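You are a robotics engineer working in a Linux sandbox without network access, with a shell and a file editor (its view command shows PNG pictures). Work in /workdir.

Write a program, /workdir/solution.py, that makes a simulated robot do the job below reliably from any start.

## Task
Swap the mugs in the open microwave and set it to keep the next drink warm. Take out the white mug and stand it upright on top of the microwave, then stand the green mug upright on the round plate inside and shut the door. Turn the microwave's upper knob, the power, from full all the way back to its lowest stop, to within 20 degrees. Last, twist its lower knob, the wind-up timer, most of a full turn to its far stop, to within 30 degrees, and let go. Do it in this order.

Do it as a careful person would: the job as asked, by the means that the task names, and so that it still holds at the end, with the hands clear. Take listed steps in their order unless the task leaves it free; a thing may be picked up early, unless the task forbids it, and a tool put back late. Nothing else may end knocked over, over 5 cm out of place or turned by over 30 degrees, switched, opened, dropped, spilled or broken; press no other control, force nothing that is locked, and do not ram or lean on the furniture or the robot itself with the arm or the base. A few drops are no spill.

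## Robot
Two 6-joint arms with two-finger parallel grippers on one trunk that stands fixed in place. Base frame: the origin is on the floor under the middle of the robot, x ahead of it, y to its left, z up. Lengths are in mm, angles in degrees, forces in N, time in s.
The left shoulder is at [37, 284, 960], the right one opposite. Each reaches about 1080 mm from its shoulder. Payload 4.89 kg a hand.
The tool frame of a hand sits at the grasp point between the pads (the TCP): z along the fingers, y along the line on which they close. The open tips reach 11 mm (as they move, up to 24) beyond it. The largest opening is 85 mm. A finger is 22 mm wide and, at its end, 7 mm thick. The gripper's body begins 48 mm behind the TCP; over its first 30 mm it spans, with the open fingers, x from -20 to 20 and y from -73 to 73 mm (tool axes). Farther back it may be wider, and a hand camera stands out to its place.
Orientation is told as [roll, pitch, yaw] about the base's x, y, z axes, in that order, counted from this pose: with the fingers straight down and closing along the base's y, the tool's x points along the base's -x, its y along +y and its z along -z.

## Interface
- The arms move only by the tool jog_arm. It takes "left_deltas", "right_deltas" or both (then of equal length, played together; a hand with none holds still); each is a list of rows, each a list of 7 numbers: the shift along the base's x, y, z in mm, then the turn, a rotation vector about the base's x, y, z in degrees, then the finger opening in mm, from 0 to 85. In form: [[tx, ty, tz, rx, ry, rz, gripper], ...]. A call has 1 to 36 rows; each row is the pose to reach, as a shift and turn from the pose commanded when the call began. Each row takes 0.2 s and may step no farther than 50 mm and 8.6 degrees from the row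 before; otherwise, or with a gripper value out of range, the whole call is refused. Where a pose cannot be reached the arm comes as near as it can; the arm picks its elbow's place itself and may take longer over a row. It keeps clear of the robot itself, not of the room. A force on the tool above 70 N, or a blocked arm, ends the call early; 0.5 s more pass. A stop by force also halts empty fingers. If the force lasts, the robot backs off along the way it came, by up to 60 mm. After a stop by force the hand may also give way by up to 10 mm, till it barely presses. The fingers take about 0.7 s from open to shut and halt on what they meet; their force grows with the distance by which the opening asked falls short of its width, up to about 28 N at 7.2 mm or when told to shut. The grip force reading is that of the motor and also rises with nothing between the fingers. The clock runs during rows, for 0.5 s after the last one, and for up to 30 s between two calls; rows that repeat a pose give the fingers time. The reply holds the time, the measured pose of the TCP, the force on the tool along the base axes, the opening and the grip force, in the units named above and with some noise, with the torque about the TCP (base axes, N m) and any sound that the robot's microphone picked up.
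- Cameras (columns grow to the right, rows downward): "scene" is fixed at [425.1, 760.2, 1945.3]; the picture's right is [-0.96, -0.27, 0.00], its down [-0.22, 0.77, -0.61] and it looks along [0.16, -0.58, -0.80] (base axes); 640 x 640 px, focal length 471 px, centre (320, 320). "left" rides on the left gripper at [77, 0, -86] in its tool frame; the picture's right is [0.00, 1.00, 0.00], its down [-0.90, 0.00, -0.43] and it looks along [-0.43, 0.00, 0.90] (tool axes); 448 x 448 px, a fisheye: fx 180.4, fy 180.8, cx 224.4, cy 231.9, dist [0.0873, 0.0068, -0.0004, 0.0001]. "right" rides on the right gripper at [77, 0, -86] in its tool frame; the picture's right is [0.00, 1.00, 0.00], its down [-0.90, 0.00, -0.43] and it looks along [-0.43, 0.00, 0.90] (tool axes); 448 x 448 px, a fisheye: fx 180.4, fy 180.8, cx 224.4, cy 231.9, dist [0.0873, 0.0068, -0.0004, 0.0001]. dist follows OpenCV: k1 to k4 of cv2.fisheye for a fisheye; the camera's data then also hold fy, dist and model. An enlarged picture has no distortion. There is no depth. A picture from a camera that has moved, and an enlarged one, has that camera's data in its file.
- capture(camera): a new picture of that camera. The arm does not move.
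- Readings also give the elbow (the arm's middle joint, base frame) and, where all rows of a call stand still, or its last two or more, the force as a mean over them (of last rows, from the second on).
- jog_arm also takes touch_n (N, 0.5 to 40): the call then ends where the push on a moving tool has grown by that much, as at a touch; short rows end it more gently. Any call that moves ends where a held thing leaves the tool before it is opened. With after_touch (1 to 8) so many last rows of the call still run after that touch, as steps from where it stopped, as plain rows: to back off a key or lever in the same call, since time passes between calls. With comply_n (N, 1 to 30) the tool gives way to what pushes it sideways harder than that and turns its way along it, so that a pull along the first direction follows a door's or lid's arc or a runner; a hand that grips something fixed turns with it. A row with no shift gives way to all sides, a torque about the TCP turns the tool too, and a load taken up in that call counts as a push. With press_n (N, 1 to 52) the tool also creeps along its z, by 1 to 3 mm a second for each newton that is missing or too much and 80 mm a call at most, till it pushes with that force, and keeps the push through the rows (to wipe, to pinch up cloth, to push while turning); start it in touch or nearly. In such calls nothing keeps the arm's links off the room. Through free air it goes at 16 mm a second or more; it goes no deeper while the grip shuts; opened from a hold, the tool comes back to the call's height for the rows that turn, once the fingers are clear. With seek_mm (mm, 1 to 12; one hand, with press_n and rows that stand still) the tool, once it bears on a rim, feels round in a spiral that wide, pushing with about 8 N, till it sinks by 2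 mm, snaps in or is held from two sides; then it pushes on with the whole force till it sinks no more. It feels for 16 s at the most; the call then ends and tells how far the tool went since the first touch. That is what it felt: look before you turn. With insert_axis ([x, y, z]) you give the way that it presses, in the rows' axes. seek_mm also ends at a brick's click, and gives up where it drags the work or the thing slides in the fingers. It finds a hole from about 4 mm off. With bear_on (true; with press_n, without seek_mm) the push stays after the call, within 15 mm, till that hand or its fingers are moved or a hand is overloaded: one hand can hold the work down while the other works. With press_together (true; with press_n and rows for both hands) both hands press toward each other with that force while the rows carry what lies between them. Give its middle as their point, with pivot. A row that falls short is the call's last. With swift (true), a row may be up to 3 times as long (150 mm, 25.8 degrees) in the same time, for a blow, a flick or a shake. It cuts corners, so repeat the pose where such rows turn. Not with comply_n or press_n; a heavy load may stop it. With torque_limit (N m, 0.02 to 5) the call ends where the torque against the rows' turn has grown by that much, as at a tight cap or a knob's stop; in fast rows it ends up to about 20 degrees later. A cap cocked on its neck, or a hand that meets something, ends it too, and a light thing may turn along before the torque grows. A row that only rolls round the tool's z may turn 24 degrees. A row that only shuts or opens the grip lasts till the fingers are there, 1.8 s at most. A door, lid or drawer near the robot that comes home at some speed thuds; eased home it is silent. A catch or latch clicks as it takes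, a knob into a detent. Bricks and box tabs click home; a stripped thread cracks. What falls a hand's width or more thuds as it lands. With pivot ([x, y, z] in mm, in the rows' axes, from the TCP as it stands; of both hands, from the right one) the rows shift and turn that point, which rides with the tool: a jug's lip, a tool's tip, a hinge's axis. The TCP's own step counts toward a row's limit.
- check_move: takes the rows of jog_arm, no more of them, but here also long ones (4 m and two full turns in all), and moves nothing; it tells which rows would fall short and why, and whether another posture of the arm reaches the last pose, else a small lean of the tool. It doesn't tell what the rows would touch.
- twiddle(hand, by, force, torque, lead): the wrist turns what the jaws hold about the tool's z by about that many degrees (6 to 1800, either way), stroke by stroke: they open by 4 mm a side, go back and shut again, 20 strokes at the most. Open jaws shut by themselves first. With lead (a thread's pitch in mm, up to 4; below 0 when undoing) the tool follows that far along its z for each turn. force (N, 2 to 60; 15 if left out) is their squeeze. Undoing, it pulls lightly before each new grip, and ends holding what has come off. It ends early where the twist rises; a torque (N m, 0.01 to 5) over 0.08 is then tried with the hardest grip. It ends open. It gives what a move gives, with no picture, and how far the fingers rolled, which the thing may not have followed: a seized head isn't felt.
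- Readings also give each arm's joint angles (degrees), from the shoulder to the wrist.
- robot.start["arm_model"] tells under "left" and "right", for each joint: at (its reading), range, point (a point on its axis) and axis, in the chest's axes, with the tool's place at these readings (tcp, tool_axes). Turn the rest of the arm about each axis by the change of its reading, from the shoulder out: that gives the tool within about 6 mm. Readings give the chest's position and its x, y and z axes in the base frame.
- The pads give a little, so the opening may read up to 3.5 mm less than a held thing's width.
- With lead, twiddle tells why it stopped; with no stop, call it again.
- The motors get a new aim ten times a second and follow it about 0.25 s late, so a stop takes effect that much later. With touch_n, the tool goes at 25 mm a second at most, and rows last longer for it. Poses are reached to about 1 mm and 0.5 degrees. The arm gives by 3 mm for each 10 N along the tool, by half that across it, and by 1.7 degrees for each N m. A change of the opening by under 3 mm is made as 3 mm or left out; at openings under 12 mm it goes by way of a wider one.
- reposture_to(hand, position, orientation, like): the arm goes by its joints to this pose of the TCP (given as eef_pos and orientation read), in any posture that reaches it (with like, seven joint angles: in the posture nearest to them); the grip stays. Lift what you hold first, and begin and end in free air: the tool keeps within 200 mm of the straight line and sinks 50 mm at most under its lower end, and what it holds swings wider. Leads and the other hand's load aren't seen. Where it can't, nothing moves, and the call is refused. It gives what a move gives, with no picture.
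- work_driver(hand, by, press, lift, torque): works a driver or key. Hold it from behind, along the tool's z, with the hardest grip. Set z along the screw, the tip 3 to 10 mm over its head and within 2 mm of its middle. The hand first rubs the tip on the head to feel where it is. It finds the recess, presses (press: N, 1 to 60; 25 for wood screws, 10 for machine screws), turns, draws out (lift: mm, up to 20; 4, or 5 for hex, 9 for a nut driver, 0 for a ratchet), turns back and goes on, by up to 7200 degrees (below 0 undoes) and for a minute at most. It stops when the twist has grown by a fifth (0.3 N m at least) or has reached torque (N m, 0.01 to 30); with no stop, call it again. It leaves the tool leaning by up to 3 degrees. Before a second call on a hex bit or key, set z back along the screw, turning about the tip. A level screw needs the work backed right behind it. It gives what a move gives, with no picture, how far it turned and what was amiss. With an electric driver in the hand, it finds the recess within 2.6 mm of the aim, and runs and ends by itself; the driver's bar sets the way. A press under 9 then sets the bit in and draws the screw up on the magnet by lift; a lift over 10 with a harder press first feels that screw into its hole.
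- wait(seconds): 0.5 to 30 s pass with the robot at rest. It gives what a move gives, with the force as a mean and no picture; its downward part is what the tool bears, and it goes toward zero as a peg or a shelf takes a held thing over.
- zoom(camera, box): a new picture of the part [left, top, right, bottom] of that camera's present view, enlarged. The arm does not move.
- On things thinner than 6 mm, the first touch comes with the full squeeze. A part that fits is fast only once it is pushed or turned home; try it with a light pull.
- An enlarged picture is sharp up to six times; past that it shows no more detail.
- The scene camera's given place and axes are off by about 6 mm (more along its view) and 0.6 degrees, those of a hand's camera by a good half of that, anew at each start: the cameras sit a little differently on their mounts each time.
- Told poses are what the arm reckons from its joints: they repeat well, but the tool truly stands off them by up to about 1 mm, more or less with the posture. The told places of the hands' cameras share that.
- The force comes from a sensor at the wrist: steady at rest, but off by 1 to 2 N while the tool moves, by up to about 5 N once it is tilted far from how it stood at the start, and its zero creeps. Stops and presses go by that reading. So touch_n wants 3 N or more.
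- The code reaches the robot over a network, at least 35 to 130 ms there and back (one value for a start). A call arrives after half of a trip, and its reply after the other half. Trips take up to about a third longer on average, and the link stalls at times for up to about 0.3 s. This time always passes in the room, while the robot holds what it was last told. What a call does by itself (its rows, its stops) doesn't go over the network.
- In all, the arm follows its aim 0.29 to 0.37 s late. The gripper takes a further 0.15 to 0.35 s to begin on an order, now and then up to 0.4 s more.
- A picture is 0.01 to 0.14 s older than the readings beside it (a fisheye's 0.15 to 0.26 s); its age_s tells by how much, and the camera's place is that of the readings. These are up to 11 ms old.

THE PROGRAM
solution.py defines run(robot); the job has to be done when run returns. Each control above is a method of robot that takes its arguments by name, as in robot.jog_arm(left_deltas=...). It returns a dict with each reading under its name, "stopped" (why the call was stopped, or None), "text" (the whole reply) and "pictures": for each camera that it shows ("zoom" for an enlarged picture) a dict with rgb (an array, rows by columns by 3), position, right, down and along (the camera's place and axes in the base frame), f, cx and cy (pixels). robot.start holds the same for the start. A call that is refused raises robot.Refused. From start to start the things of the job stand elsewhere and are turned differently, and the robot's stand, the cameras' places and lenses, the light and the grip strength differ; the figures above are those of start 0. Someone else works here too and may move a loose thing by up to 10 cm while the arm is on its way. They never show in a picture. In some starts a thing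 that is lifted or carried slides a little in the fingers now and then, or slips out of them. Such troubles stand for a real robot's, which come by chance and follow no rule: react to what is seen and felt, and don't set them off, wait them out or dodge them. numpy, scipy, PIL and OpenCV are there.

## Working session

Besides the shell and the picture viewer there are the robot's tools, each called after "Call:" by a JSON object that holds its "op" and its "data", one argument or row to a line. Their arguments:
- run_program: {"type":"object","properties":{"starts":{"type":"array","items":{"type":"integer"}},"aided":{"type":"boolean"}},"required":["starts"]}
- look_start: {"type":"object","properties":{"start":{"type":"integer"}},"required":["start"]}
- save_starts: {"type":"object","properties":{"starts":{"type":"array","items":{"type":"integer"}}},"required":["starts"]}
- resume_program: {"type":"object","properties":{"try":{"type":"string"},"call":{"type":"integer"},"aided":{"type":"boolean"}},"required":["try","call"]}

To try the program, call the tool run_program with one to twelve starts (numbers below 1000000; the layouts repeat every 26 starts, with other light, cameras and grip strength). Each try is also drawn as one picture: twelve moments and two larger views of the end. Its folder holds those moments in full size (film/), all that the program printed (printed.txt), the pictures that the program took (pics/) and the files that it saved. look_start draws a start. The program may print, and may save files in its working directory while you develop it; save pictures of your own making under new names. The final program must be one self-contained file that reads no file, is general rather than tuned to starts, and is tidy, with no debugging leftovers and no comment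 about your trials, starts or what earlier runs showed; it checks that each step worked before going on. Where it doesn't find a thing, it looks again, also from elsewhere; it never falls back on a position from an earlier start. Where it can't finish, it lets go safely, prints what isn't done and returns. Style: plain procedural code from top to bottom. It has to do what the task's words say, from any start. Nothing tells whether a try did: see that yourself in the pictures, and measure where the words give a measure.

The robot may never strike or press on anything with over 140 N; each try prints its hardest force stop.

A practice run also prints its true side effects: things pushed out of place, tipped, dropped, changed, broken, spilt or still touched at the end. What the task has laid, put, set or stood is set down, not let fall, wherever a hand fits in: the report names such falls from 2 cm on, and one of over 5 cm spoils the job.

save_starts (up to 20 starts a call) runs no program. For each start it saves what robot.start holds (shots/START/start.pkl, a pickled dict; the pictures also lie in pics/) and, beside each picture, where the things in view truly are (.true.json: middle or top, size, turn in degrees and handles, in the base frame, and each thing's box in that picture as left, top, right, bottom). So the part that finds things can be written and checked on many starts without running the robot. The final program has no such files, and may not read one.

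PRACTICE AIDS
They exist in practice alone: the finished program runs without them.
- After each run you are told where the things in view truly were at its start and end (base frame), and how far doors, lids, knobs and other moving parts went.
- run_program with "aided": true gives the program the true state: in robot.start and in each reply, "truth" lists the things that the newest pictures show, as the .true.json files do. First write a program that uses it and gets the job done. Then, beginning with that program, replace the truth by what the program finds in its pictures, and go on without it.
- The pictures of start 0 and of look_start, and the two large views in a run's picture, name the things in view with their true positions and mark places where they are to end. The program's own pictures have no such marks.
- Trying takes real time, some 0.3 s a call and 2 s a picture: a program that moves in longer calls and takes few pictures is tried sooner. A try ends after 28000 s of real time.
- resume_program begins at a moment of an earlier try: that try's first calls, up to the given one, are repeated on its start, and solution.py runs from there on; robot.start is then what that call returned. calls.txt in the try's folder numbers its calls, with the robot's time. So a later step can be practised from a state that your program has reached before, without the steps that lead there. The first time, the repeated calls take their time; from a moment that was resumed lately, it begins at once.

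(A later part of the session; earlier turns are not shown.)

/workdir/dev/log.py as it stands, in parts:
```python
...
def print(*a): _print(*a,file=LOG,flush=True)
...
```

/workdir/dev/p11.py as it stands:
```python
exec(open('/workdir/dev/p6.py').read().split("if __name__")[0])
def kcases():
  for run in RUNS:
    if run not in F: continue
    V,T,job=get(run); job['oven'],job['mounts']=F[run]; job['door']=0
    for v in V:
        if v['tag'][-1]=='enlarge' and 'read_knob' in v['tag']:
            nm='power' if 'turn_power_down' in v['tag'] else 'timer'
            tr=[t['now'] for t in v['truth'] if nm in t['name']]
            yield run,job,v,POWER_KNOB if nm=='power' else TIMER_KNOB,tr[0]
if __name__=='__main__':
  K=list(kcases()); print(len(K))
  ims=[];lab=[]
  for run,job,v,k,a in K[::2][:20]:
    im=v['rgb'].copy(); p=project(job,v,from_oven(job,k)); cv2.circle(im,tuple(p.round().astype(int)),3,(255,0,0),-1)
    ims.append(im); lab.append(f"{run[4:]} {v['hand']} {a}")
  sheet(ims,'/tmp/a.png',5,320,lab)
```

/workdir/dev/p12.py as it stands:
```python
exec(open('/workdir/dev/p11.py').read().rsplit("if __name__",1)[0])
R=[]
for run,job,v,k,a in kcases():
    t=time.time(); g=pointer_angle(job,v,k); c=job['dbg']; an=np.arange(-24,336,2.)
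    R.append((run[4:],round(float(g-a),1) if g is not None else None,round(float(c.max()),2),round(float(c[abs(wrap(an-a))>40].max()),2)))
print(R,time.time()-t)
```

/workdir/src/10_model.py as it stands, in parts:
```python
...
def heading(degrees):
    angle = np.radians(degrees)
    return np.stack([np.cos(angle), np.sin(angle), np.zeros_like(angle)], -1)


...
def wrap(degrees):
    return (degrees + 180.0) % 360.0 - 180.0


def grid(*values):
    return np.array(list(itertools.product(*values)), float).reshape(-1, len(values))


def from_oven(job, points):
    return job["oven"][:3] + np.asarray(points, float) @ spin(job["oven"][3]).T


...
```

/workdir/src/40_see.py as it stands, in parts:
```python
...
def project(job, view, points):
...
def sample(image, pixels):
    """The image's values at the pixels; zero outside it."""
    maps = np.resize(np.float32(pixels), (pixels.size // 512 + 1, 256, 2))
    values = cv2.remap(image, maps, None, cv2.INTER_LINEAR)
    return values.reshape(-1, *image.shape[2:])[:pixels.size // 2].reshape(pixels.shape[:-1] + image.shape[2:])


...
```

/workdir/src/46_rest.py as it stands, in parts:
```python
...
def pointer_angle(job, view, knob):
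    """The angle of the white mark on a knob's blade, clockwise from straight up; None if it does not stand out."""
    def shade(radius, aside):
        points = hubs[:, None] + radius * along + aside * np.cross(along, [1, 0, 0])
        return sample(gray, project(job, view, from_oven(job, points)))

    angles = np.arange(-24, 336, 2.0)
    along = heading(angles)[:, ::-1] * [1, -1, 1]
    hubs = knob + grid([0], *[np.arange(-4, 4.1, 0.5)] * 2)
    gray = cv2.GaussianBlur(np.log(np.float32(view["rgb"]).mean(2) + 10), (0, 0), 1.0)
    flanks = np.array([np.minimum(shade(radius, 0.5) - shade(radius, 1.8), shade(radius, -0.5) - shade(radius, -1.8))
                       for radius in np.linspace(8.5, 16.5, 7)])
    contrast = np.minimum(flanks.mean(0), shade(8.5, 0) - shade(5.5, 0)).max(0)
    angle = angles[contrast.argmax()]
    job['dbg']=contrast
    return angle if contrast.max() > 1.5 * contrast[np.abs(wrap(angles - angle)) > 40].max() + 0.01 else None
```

```bash
cd /workdir; export OMP_NUM_THREADS=1 OPENBLAS_NUM_THREADS=1; cat > /tmp/k.py <<'E'
exec(open('/workdir/dev/p11.py').read().rsplit("if __name__",1)[0])
angles = np.arange(-24, 336, 2.0); along = heading(angles)[:, ::-1] * [1, -1, 1]
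off=grid([0], *[np.arange(-4, 4.1, 0.5)] * 2)
D=[]
for run,job,v,k,a in kcases():
    gray = cv2.GaussianBlur(np.log(np.float32(v["rgb"]).mean(2) + 10), (0, 0), 1.0)
    def shade(radius, aside):
        points = (k+off)[:, None] + radius * along + aside * np.cross(along, [1, 0, 0])
        return sample(gray, project(job, v, from_oven(job, points)))
    def ridge(radius): return np.minimum(shade(radius, 0.5) - shade(radius, 1.8), shade(radius, -0.5) - shade(radius, -1.8))
    fl=np.array([ridge(r) for r in np.linspace(8.5,16.5,7)]); end=shade(8.5,0)-shade(5.5,0)
    rest=np.array([np.abs(shade(r,0)-shade(r,s)) for r in (-14,-8,-2,4) for s in (-1.8,1.8)])
    D.append((a,fl,end,rest))
pen=np.exp(-(off**2).sum(1)/2/3.5**2)[:,None]
for ex in ('(fl.mean(0)+fl.min(0))/2','pen*(fl.mean(0)+fl.min(0))/2','pen*(fl.mean(0)+fl.min(0))/2-rest.mean(0)','pen*np.minimum(fl.mean(0)+fl.min(0),4*end)/2','pen*np.minimum(fl.mean(0)+fl.min(0),4*end)/2-rest.mean(0)','pen*(np.minimum(fl.mean(0),2*end)-rest.mean(0))','pen*(fl.mean(0)-rest.mean(0))','fl.mean(0)-rest.mean(0)','fl.mean(0)-2*rest.mean(0)'):
    R=[]
    for a,fl,end,rest in D:
        c=eval(ex).max(0); near=abs(wrap(angles-a))<=40
        R.append((wrap(angles[near][c[near].argmax()]-a),c[near].max(),c[~near].max()))
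    R=np.array(R); print(ex,'| err',abs(R[:,0]).max().round(1),R[:,0].std().round(1),'true',np.sort(R[:,1])[:3],'false',np.sort(R[:,2])[-3:],'ratio',np.sort(R[:,2]/R[:,1])[-3:])
E
python /tmp/k.py
```

```text
(fl.mean(0)+fl.min(0))/2 | err 3.9 1.6 true [0.05 0.12 0.17] false [0.17 0.21 0.28] ratio [0.8  0.86 1.28]
pen*(fl.mean(0)+fl.min(0))/2 | err 5.8 1.8 true [0.05 0.11 0.16] false [0.1  0.14 0.16] ratio [0.44 0.6  0.73]
pen*(fl.mean(0)+fl.min(0))/2-rest.mean(0) | err 2.1 1.2 true [0.02 0.09 0.15] false [0.02 0.03 0.03] ratio [0.06 0.16 0.17]
pen*np.minimum(fl.mean(0)+fl.min(0),4*end)/2 | err 5.8 1.9 true [0.05 0.11 0.16] false [0.1  0.1  0.14] ratio [0.29 0.41 0.42]
pen*np.minimum(fl.mean(0)+fl.min(0),4*end)/2-rest.mean(0) | err 2.1 1.2 true [0.02 0.09 0.15] false [-0.    0.01  0.02] ratio [-0.01  0.04  0.12]
pen*(np.minimum(fl.mean(0),2*end)-rest.mean(0)) | err 4.0 1.4 true [0.03 0.13 0.17] false [0.05 0.09 0.22] ratio [0.3  0.38 1.01]
pen*(fl.mean(0)-rest.mean(0)) | err 4.0 1.4 true [0.03 0.13 0.17] false [0.13 0.14 0.22] ratio [0.54 1.   1.01]
fl.mean(0)-rest.mean(0) | err 4.0 1.5 true [0.03 0.13 0.18] false [0.21 0.27 0.29] ratio [0.85 1.33 2.09]
fl.mean(0)-2*rest.mean(0) | err 4.0 1.5 true [0.01 0.11 0.16] false [0.18 0.21 0.23] ratio [0.74 0.77 1.99]
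```

```bash
cd /workdir; export OMP_NUM_THREADS=1 OPENBLAS_NUM_THREADS=1; python - <<'E'
s=open('/workdir/src/46_rest.py').read()
a=s.index('    flanks = np.array')
s=s[:a]+'''    mark = np.array([np.minimum(shade(radius, 0.5) - shade(radius, 1.8), shade(radius, -0.5) - shade(radius, -1.8))
                     for radius in np.linspace(8.5, 16.5, 7)])
    inner_end = shade(8.5, 0) - shade(5.5, 0)
    uneven = [np.abs(shade(radius, 0) - shade(radius, aside)) for radius, aside in grid((-14, -8, -2, 4), (-1.8, 1.8))]
    contrast = (np.minimum((mark.mean(0) + mark.min(0)) / 2, 2 * inner_end) - np.mean(uneven, axis=0)).max(0)
    job['dbg']=contrast
    return angles[contrast.argmax()] if contrast.max() > 0.06 else None
'''
open('/workdir/src/46_rest.py','w').write(s)
E
python dev/p12.py
```

```text
[('start3', 2.0, 0.51, -0.02), ('start3', 0.0, 0.43, -0.02), ('start3', 0.0, 0.39, -0.01), ('start3', -0.1, 0.37, -0.04), ('start1', 0.0, 0.27, -0.02), ('start1', None, 0.02, -0.01), ('start1', 0.0, 0.15, -0.03), ('start1', -2.1, 0.09, -0.02), ('start14', 2.0, 0.52, -0.01), ('start14', 0.0, 0.36, -0.02), ('start14', 0.0, 0.36, -0.02), ('start14', -0.1, 0.32, -0.03), ('start2', 0.0, 0.41, -0.01), ('start2', 0.0, 0.29, -0.02), ('start2', 2.0, 0.36, -0.01), ('start2', -0.2, 0.3, -0.03), ('start4', 0.0, 0.57, -0.03), ('start4', -2.0, 0.36, -0.03), ('start4', 0.0, 0.44, 0.03), ('start4', 1.8, 0.32, 0.08), ('start7', -2.0, 0.33, -0.03), ('start7', 2.0, 0.16, -0.04), ('start7', 0.0, 0.25, -0.04), ('start7', -0.1, 0.29, -0.02), ('start27', 0.0, 0.69, 0.01), ('start27', 0.0, 0.8, -0.01), ('start27', -2.0, 0.8, -0.01), ('start27', -0.2, 0.74, -0.04), ('start31', -2.0, 0.58, -0.0), ('start31', 2.0, 0.32, -0.01), ('start31', 0.0, 0.52, -0.02), ('start36', 0.0, 0.63, 0.02), ('start36', -2.0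, 0.49, 0.03), ('start36', 0.0, 0.55, -0.02), ('start36', -0.1, 0.55, -0.01), ('start37', 0.0, 0.57, 0.0), ('start37', -2.0, 0.5, -0.01), ('start37', 0.0, 0.45, -0.02), ('start37', -0.2, 0.42, -0.02)] 0.10860347747802734
```

```bash
cd /workdir; for r in 021_start27 021_start36; do cut -c1-175 runs/$r/log.txt | grep -v "knob\|stroke\|nudged" | head -75; echo; done
```

```text
44s left at reach white [36. 14. 81.  2.] [0. 0. 0.] [ 30.4 -19.2 157.1] F [0.8, -0.2, -0.9] w 85.0  
    hold mug rel [ -7.1  39.8 -96.1] handle -40 tilt 0
53s left at hold [158.3  39.3 148.1] F [0.9, 1.9, 2.0] w 85.0  
71s left at reach white [44. 19. 74.  2.] [0. 0. 0.] [ 48.2  19.2 132.6] F [0.4, 0.4, -0.2] w 85.0  
    hold mug rel [  2.1   0.1 -74.2] handle -45 tilt 0
77s left at hold [120.1  61.8 126.2] F [0.5, 0.5, 0.0] w 85.0  
79s left gripped [119.9  61.9 126.3] F [0.5, 0.4, -0.1] w 78.8  
    lifted mug rel [  2.4   0.7 -74.2] handle -45 tilt 0
81s left lifted [120.3  62.2 129.2] F [0.8, 0.2, -3.0] w 78.8  
    carried mug rel [  2.1   0.7 -74.6] handle -45 tilt 0
83s left carried [120.5  62.4 129.6] F [0.5, 0.5, -3.0] w 78.8  
93s left touch [ 73.6  -0.4 126.6] F [1.2, 0.3, -0.2] w 78.8 stopped in row 2 (left hand): the force on the tool changed  
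    down mug rel [  2.8   0.5 -74.3] handle -45 tilt 0
95s left touched -0.6 [ 73.5   0.1 126.3] F [1.8, 0.4, 3.6] w 78.8  
102s left left it [0.7 1.1 0. ] [ 17.6  -5.5 127.3] F [1.3, 0.7, -1.2] w 85.0  
106s left at reach white [41. 26. 44.  1.] [0. 0. 0.] [ -5.4 -29.  144.5] F [0.5, 0.5, -0.3] w 85.0  
    hold mug rel [  1.6  -0.3 -43.3] handle -82 tilt 0
113s left at hold [74.9  0.  95.3] F [0.3, 0.2, -0.6] w 85.0  
115s left gripped [75.2 -0.2 95.5] F [0.6, -0.1, -0.1] w 77.2  
    lifted mug rel [  3.2   0.1 -63.1] handle -76 tilt 1
120s left lifted [ 20.8 -18.7 129.1] F [0.8, 0.6, -3.1] w 76.8  
    carried mug rel [  3.3   0.5 -62.9] handle -77 tilt 1
132s left carried [ 72.3 -47.5 347.9] F [0.5, 0.9, -3.9] w 76.8  
135s left touch [ 83.8 -46.4 333.2] F [1.4, -0.1, -0.8] w 76.8 stopped in row 3 (left hand): the force on the tool changed  
    down mug rel [  3.5   0.4 -63.1] handle -76 tilt 0
138s left touched 18.0 [ 83.8 -46.5 333.1] F [1.8, -0.4, 1.7] w 76.8  
144s left left it [ 2.5 -0.7  0. ] [ 21.  -45.4 347.6] F [0.9, -0.1, -0.9] w 85.0  
189s right at reach green [50. 60. 62.  1.] [0. 0. 0.] [ 176.4 -438.1  120.2] F [-0.3, -0.5, 0.8] w 85.0  
    hold mug rel [  1.    0.3 -61.7] handle -148 tilt 0
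194s right at hold [ 204.3 -405.6   61.7] F [0.3, -0.6, 0.0] w 85.0  
196s right gripped [ 204.2 -405.6   61.8] F [1.1, -0.8, 0.0] w 78.4  
    lifted mug rel [  0.8  -0.1 -62. ] handle -148 tilt 0
200s right lifted [ 203.1 -406.2   90. ] F [0.1, -0.4, -3.8] w 78.4  
    carried mug rel [  0.1   0.8 -61.8] handle -147 tilt 0
204s right carried [  29.6 -392.    93.8] F [0.6, -1.6, -4.8] w 78.4  
208s right touch [  29.  -390.7   62. ] F [0.1, -1.0, -2.2] w 78.4 stopped in row 10 (right hand): the force on the tool change 
    down mug rel [  0.1   1.1 -62. ] handle -147 tilt 0
211s right touched -1.2 [  28.9 -391.2   62. ] F [0.1, 0.4, -0.1] w 78.4  
218s right left it [-0.5 -0.7  0. ] [   8.5 -426.3  119. ] F [0.5, -1.1, 0.3] w 85.0  
234s left at reach green [11. 26. 44.  1.] [0. 0. 0.] [ -34.1 -402.6   60.6] F [-0.1, 0.8, -0.2] w 85.0  
    hold mug rel [  0.7   0.2 -44.3] handle -98 tilt 0
239s left at hold [  28.3 -390.9   44.3] F [-0.5, 0.2, 0.7] w 85.0  
241s left gripped [  28.1 -391.1   44.4] F [0.2, 0.8, 0.4] w 77.2  
    lifted mug rel [  1.   -0.7 -57.1] handle -99 tilt 9
246s left lifted [  21.2 -392.   109.1] F [1.1, 0.6, -5.5] w 78.4  
    carried mug rel [  1.   -0.8 -57.4] handle -99 tilt 10
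257s left carried [ 24.6 -12.8 134.4] F [0.2, 0.7, -5.3] w 78.0  
263s left touch [122.3  -6.4 114.3] F [0.8, 1.2, -5.2] w 77.2 stopped in row 14 (left hand): the force on the tool changed 
265s left touch [123.   -7.5 113.8] F [1.4, 1.8, -1.1] w 77.2 stopped in row 1 (left hand): the force on the tool changed  
    down mug rel [-41.3 -32.8 156.2] handle -86 tilt 0
    down mug rel [  2.   -0.3 -56.8] handle -101 tilt 9
268s left touched 16.6 [122.3  -7.6 113.8] F [2.2, 0.5, 2.1] w 77.2  
274s left left it [-19.  -10.1   0. ] [ 59.3 -13.2 125.5] F [0.8, 0.7, -0.5] w 85.0  
310s left swung 8.0 [-85.9 -94.6 271. ] F [-0.8, 0.6, 0.2] w 0.0  
320s left latch 15 11.4 [ -69.4 -130.8  266.3] F [-7.4, 2.0, -2.1] w 0.0 stopped in row 19 (left hand): the force on the tool changed 
323s left latch 4 13.1 [ -71.1 -131.2  267.9] F [-1.8, 1.5, 0.6] w 0.0 stopped in row 6 (left hand): the force on the tool changed  
327s left latch 28 -0.1 [ -57.9 -131.2  267.3] F [0.1, 0.1, -0.4] w 0.0 stopped in row 9 (left hand): the force on the tool passed i ['heard: click', 'stops so far: 1, the har
331s left latch 4 -0.4 [ -57.6 -131.3  266.7] F [-0.1, 0.4, -0.4] w 0.0 stopped in row 9 (left hand): the force on the tool changed  ['stops so far: 1, the hardest at 70 N']
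pointer 180.0
pointer 0.0
pointer 0.0
pointer 298.2

48s left at reach white [ 8. 28. 62.  2.] [0. 0. 0.] [ 24.9 -19.4 132.7] F [2.8, 1.4, 0.5] w 85.3  
    hold mug rel [  2.6  -0.1 -61.9] handle 26 tilt 0
53s left at hold [ 85.3 -10.2 113.9] F [2.8, 1.3, 0.5] w 85.3  
55s left gripped [ 85.2 -10.2 114.1] F [3.3, 1.0, 0.5] w 76.7  
    lifted mug rel [  3.6  -0.6 -62.7] handle 26 tilt 1
57s left lifted [ 86.2 -10.8 117.7] F [2.8, 1.5, -2.2] w 76.7  
    carried mug rel [  3.1  -0.2 -62.2] handle 26 tilt 0
60s left carried [ 85.7 -10.1 118.2] F [2.8, 1.3, -2.4] w 76.7  
68s left touch [ 74.6  -1.2 114. ] F [3.0, 0.9, 0.4] w 76.7 stopped in row 33 (left hand): the force on the tool changed 
    down mug rel [  2.6  -0.3 -62. ] handle 25 tilt 0
70s left touched -1.2 [ 74.6  -1.1 114. ] F [3.8, 1.9, 3.5] w 76.7  
78s left left it [0.6 0.2 0. ] [ -2.8 -28.  148.6] F [3.3, 1.6, 0.7] w 85.3  
83s left at reach white [ 8. 28. 62.  2.] [0. 0. 0.] [ 13.  -9. 134.] F [2.7, 1.4, 0.5] w 85.3  
    hold mug rel [  1.6  -0.1 -61.3] handle 57 tilt 0
88s left at hold [ 75.2   0.2 113.3] F [2.0, 1.2, 0.3] w 85.3  
90s left gripped [ 75.1   0.2 113.4] F [3.2, 1.3, 0.6] w 78.3  
    lifted mug rel [  1.8  -0.4 -60.8] handle 58 tilt 1
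92s left lifted [ 75.2   0.3 117.8] F [2.7, 1.6, -2.3] w 78.3  
    carried mug rel [  2.2  -0.9 -61.3] handle 58 tilt 0
94s left carried [ 74.8  -0.2 118.3] F [2.5, 1.7, -2.6] w 78.3  
103s left touch [ 73.8  -1.8 113. ] F [2.5, 0.6, 1.1] w 78.3 stopped in row 33 (left hand): the force on the tool changed 
    down mug rel [  2.   -0.6 -61.1] handle 58 tilt 0
105s left touched -2.2 [ 73.8  -2.1 113.1] F [2.6, 1.1, 3.4] w 78.3  
112s left left it [ 0.4 -0.8  0. ] [ -3.6 -29.2 151.2] F [3.5, 1.5, 0.4] w 85.3  
117s left at reach white [ 8. 19. 48.  1.] [0. 0. 0.] [ 18.8  -9.2 109.2] F [3.4, 1.9, 0.3] w 85.3  
    hold mug rel [  0.4  -0.2 -47.4] handle 90 tilt 0
122s left at hold [75.3 -1.2 99.4] F [3.3, 1.2, 0.7] w 85.3  
124s left gripped [75.2 -1.2 99.5] F [2.2, 1.2, 0.5] w 78.0  
    lifted mug rel [  0.7  -0.9 -47.1] handle 90 tilt 0
128s left lifted [ 50.2  -4.5 127.1] F [3.1, 1.1, -2.2] w 78.0  
    carried mug rel [  0.5  -1.3 -46.8] handle 90 tilt 0
136s left carried [ 44.3 -52.9 348.8] F [3.3, 1.3, -2.3] w 78.0  
141s left touch [ 69.3 -47.3 317.6] F [3.6, 1.2, -1.8] w 78.0 stopped in row 10 (left hand): the force on the tool changed 
    down mug rel [  0.6  -1.2 -47.5] handle 90 tilt 0
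143s left touched -1.6 [ 69.2 -47.  317.5] F [4.1, 2.0, 3.2] w 78.0  
150s left left it [-0.2 -1.   0. ] [ 14.4 -58.8 323. ] F [3.8, 1.5, 0.3] w 85.3  
192s right at reach green [-20.  70.  62.   1.] [0. 0. 0.] [ 104.8 -440.1  128.4] F [-0.1, 1.2, 1.2] w 85.3  
    hold mug rel [  1.3  -0.5 -62.1] handle 57 tilt 0
198s right at hold [ 109.4 -440.8   62.1] F [0.4, 0.7, 1.6] w 85.3  
200s right gripped [ 109.4 -440.7   62.2] F [0.1, 0.0, 1.8] w 78.0  
    lifted mug rel [  1.2  -0.9 -62.4] handle 57 tilt 0
203s right lifted [ 111.6 -442.5   89.4] F [0.2, 1.0, -3.5] w 78.0  
    carried mug rel [  1.9  -0.3 -61.8] handle 57 tilt 1
209s right carried [  17.2 -389.1   93.8] F [0.9, 1.7, -2.8] w 78.0  
213s right touch [  14.  -390.    62.2] F [0.3, 2.7, 0.1] w 78.0 stopped in row 9 (right hand): the force on the tool changed 
    down mug rel [  1.5  -0.  -62.1] handle 57 tilt 0
216s right touched -1.0 [  13.7 -390.2   62.1] F [0.0, 2.5, 1.5] w 78.0  
223s right left it [0.1 0.  0. ] [ -11.2 -404.9  125.4] F [0.6, 2.5, 1.1] w 85.3  
239s left at reach green [-7. 26. 44.  1.] [0. 0. 0.] [ -47.8 -381.5   63.2] F [2.4, 1.6, 0.1] w 85.3  
    hold mug rel [  1.    0.6 -44. ] handle 94 tilt 0
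244s left at hold [  13.9 -389.9   44. ] F [2.9, 1.4, 0.2] w 85.3  
246s left gripped [  14.3 -388.9   44.3] F [3.1, 1.3, 1.5] w 78.0  
    lifted mug rel [  2.   -1.6 -44.7] handle 93 tilt 0
252s left lifted [  -2.1 -387.6  108.7] F [3.0, 1.3, -4.2] w 78.0  
    carried mug rel [ 41.9 -43.7 136. ] handle 95 tilt 0
    carried mug rel [  2.2  -0.7 -44. ] handle 93 tilt 0
263s left carried [ 23.1  -9.8 134. ] F [3.0, 1.2, -4.2] w 78.0  
271s left touch [132.6  -0.4  96.5] F [2.9, 1.5, -3.4] w 78.0 stopped in row 21 (left hand): the force on the tool changed 
    down mug rel [  1.7  -1.4 -44.6] handle 93 tilt 0
273s left touched -0.7 [132.5  -0.9  96.6] F [4.5, 2.7, 0.7] w 78.0  
280s left left it [ 0.8 -1.8  0. ] [ 63.9 -11.8 116. ] F [3.7, 1.7, 0.1] w 85.3  
300s left swung 86.0 [-245.1  192.1  262.9] F [2.2, 0.5, 0.1] w 0.0  
349s right swung 8.0 [ -87.9 -112.7  262.7] F [0.2, 4.1, 1.5] w 0.0  
373s left latch 15 7.7 [ -65.7 -130.9  266. ] F [3.0, 0.9, 0.6] w 0.0 stopped in row 20 (left hand): the force on the tool changed ['heard: click']
377s left latch 4 0.0 [ -58.  -130.8  266.4] F [1.7, 0.8, 0.5] w 0.0 stopped in row 9 (left hand): the force on the tool changed  
pointer 180.0
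pointer 0.0
pointer 0.0
pointer 298.1
```

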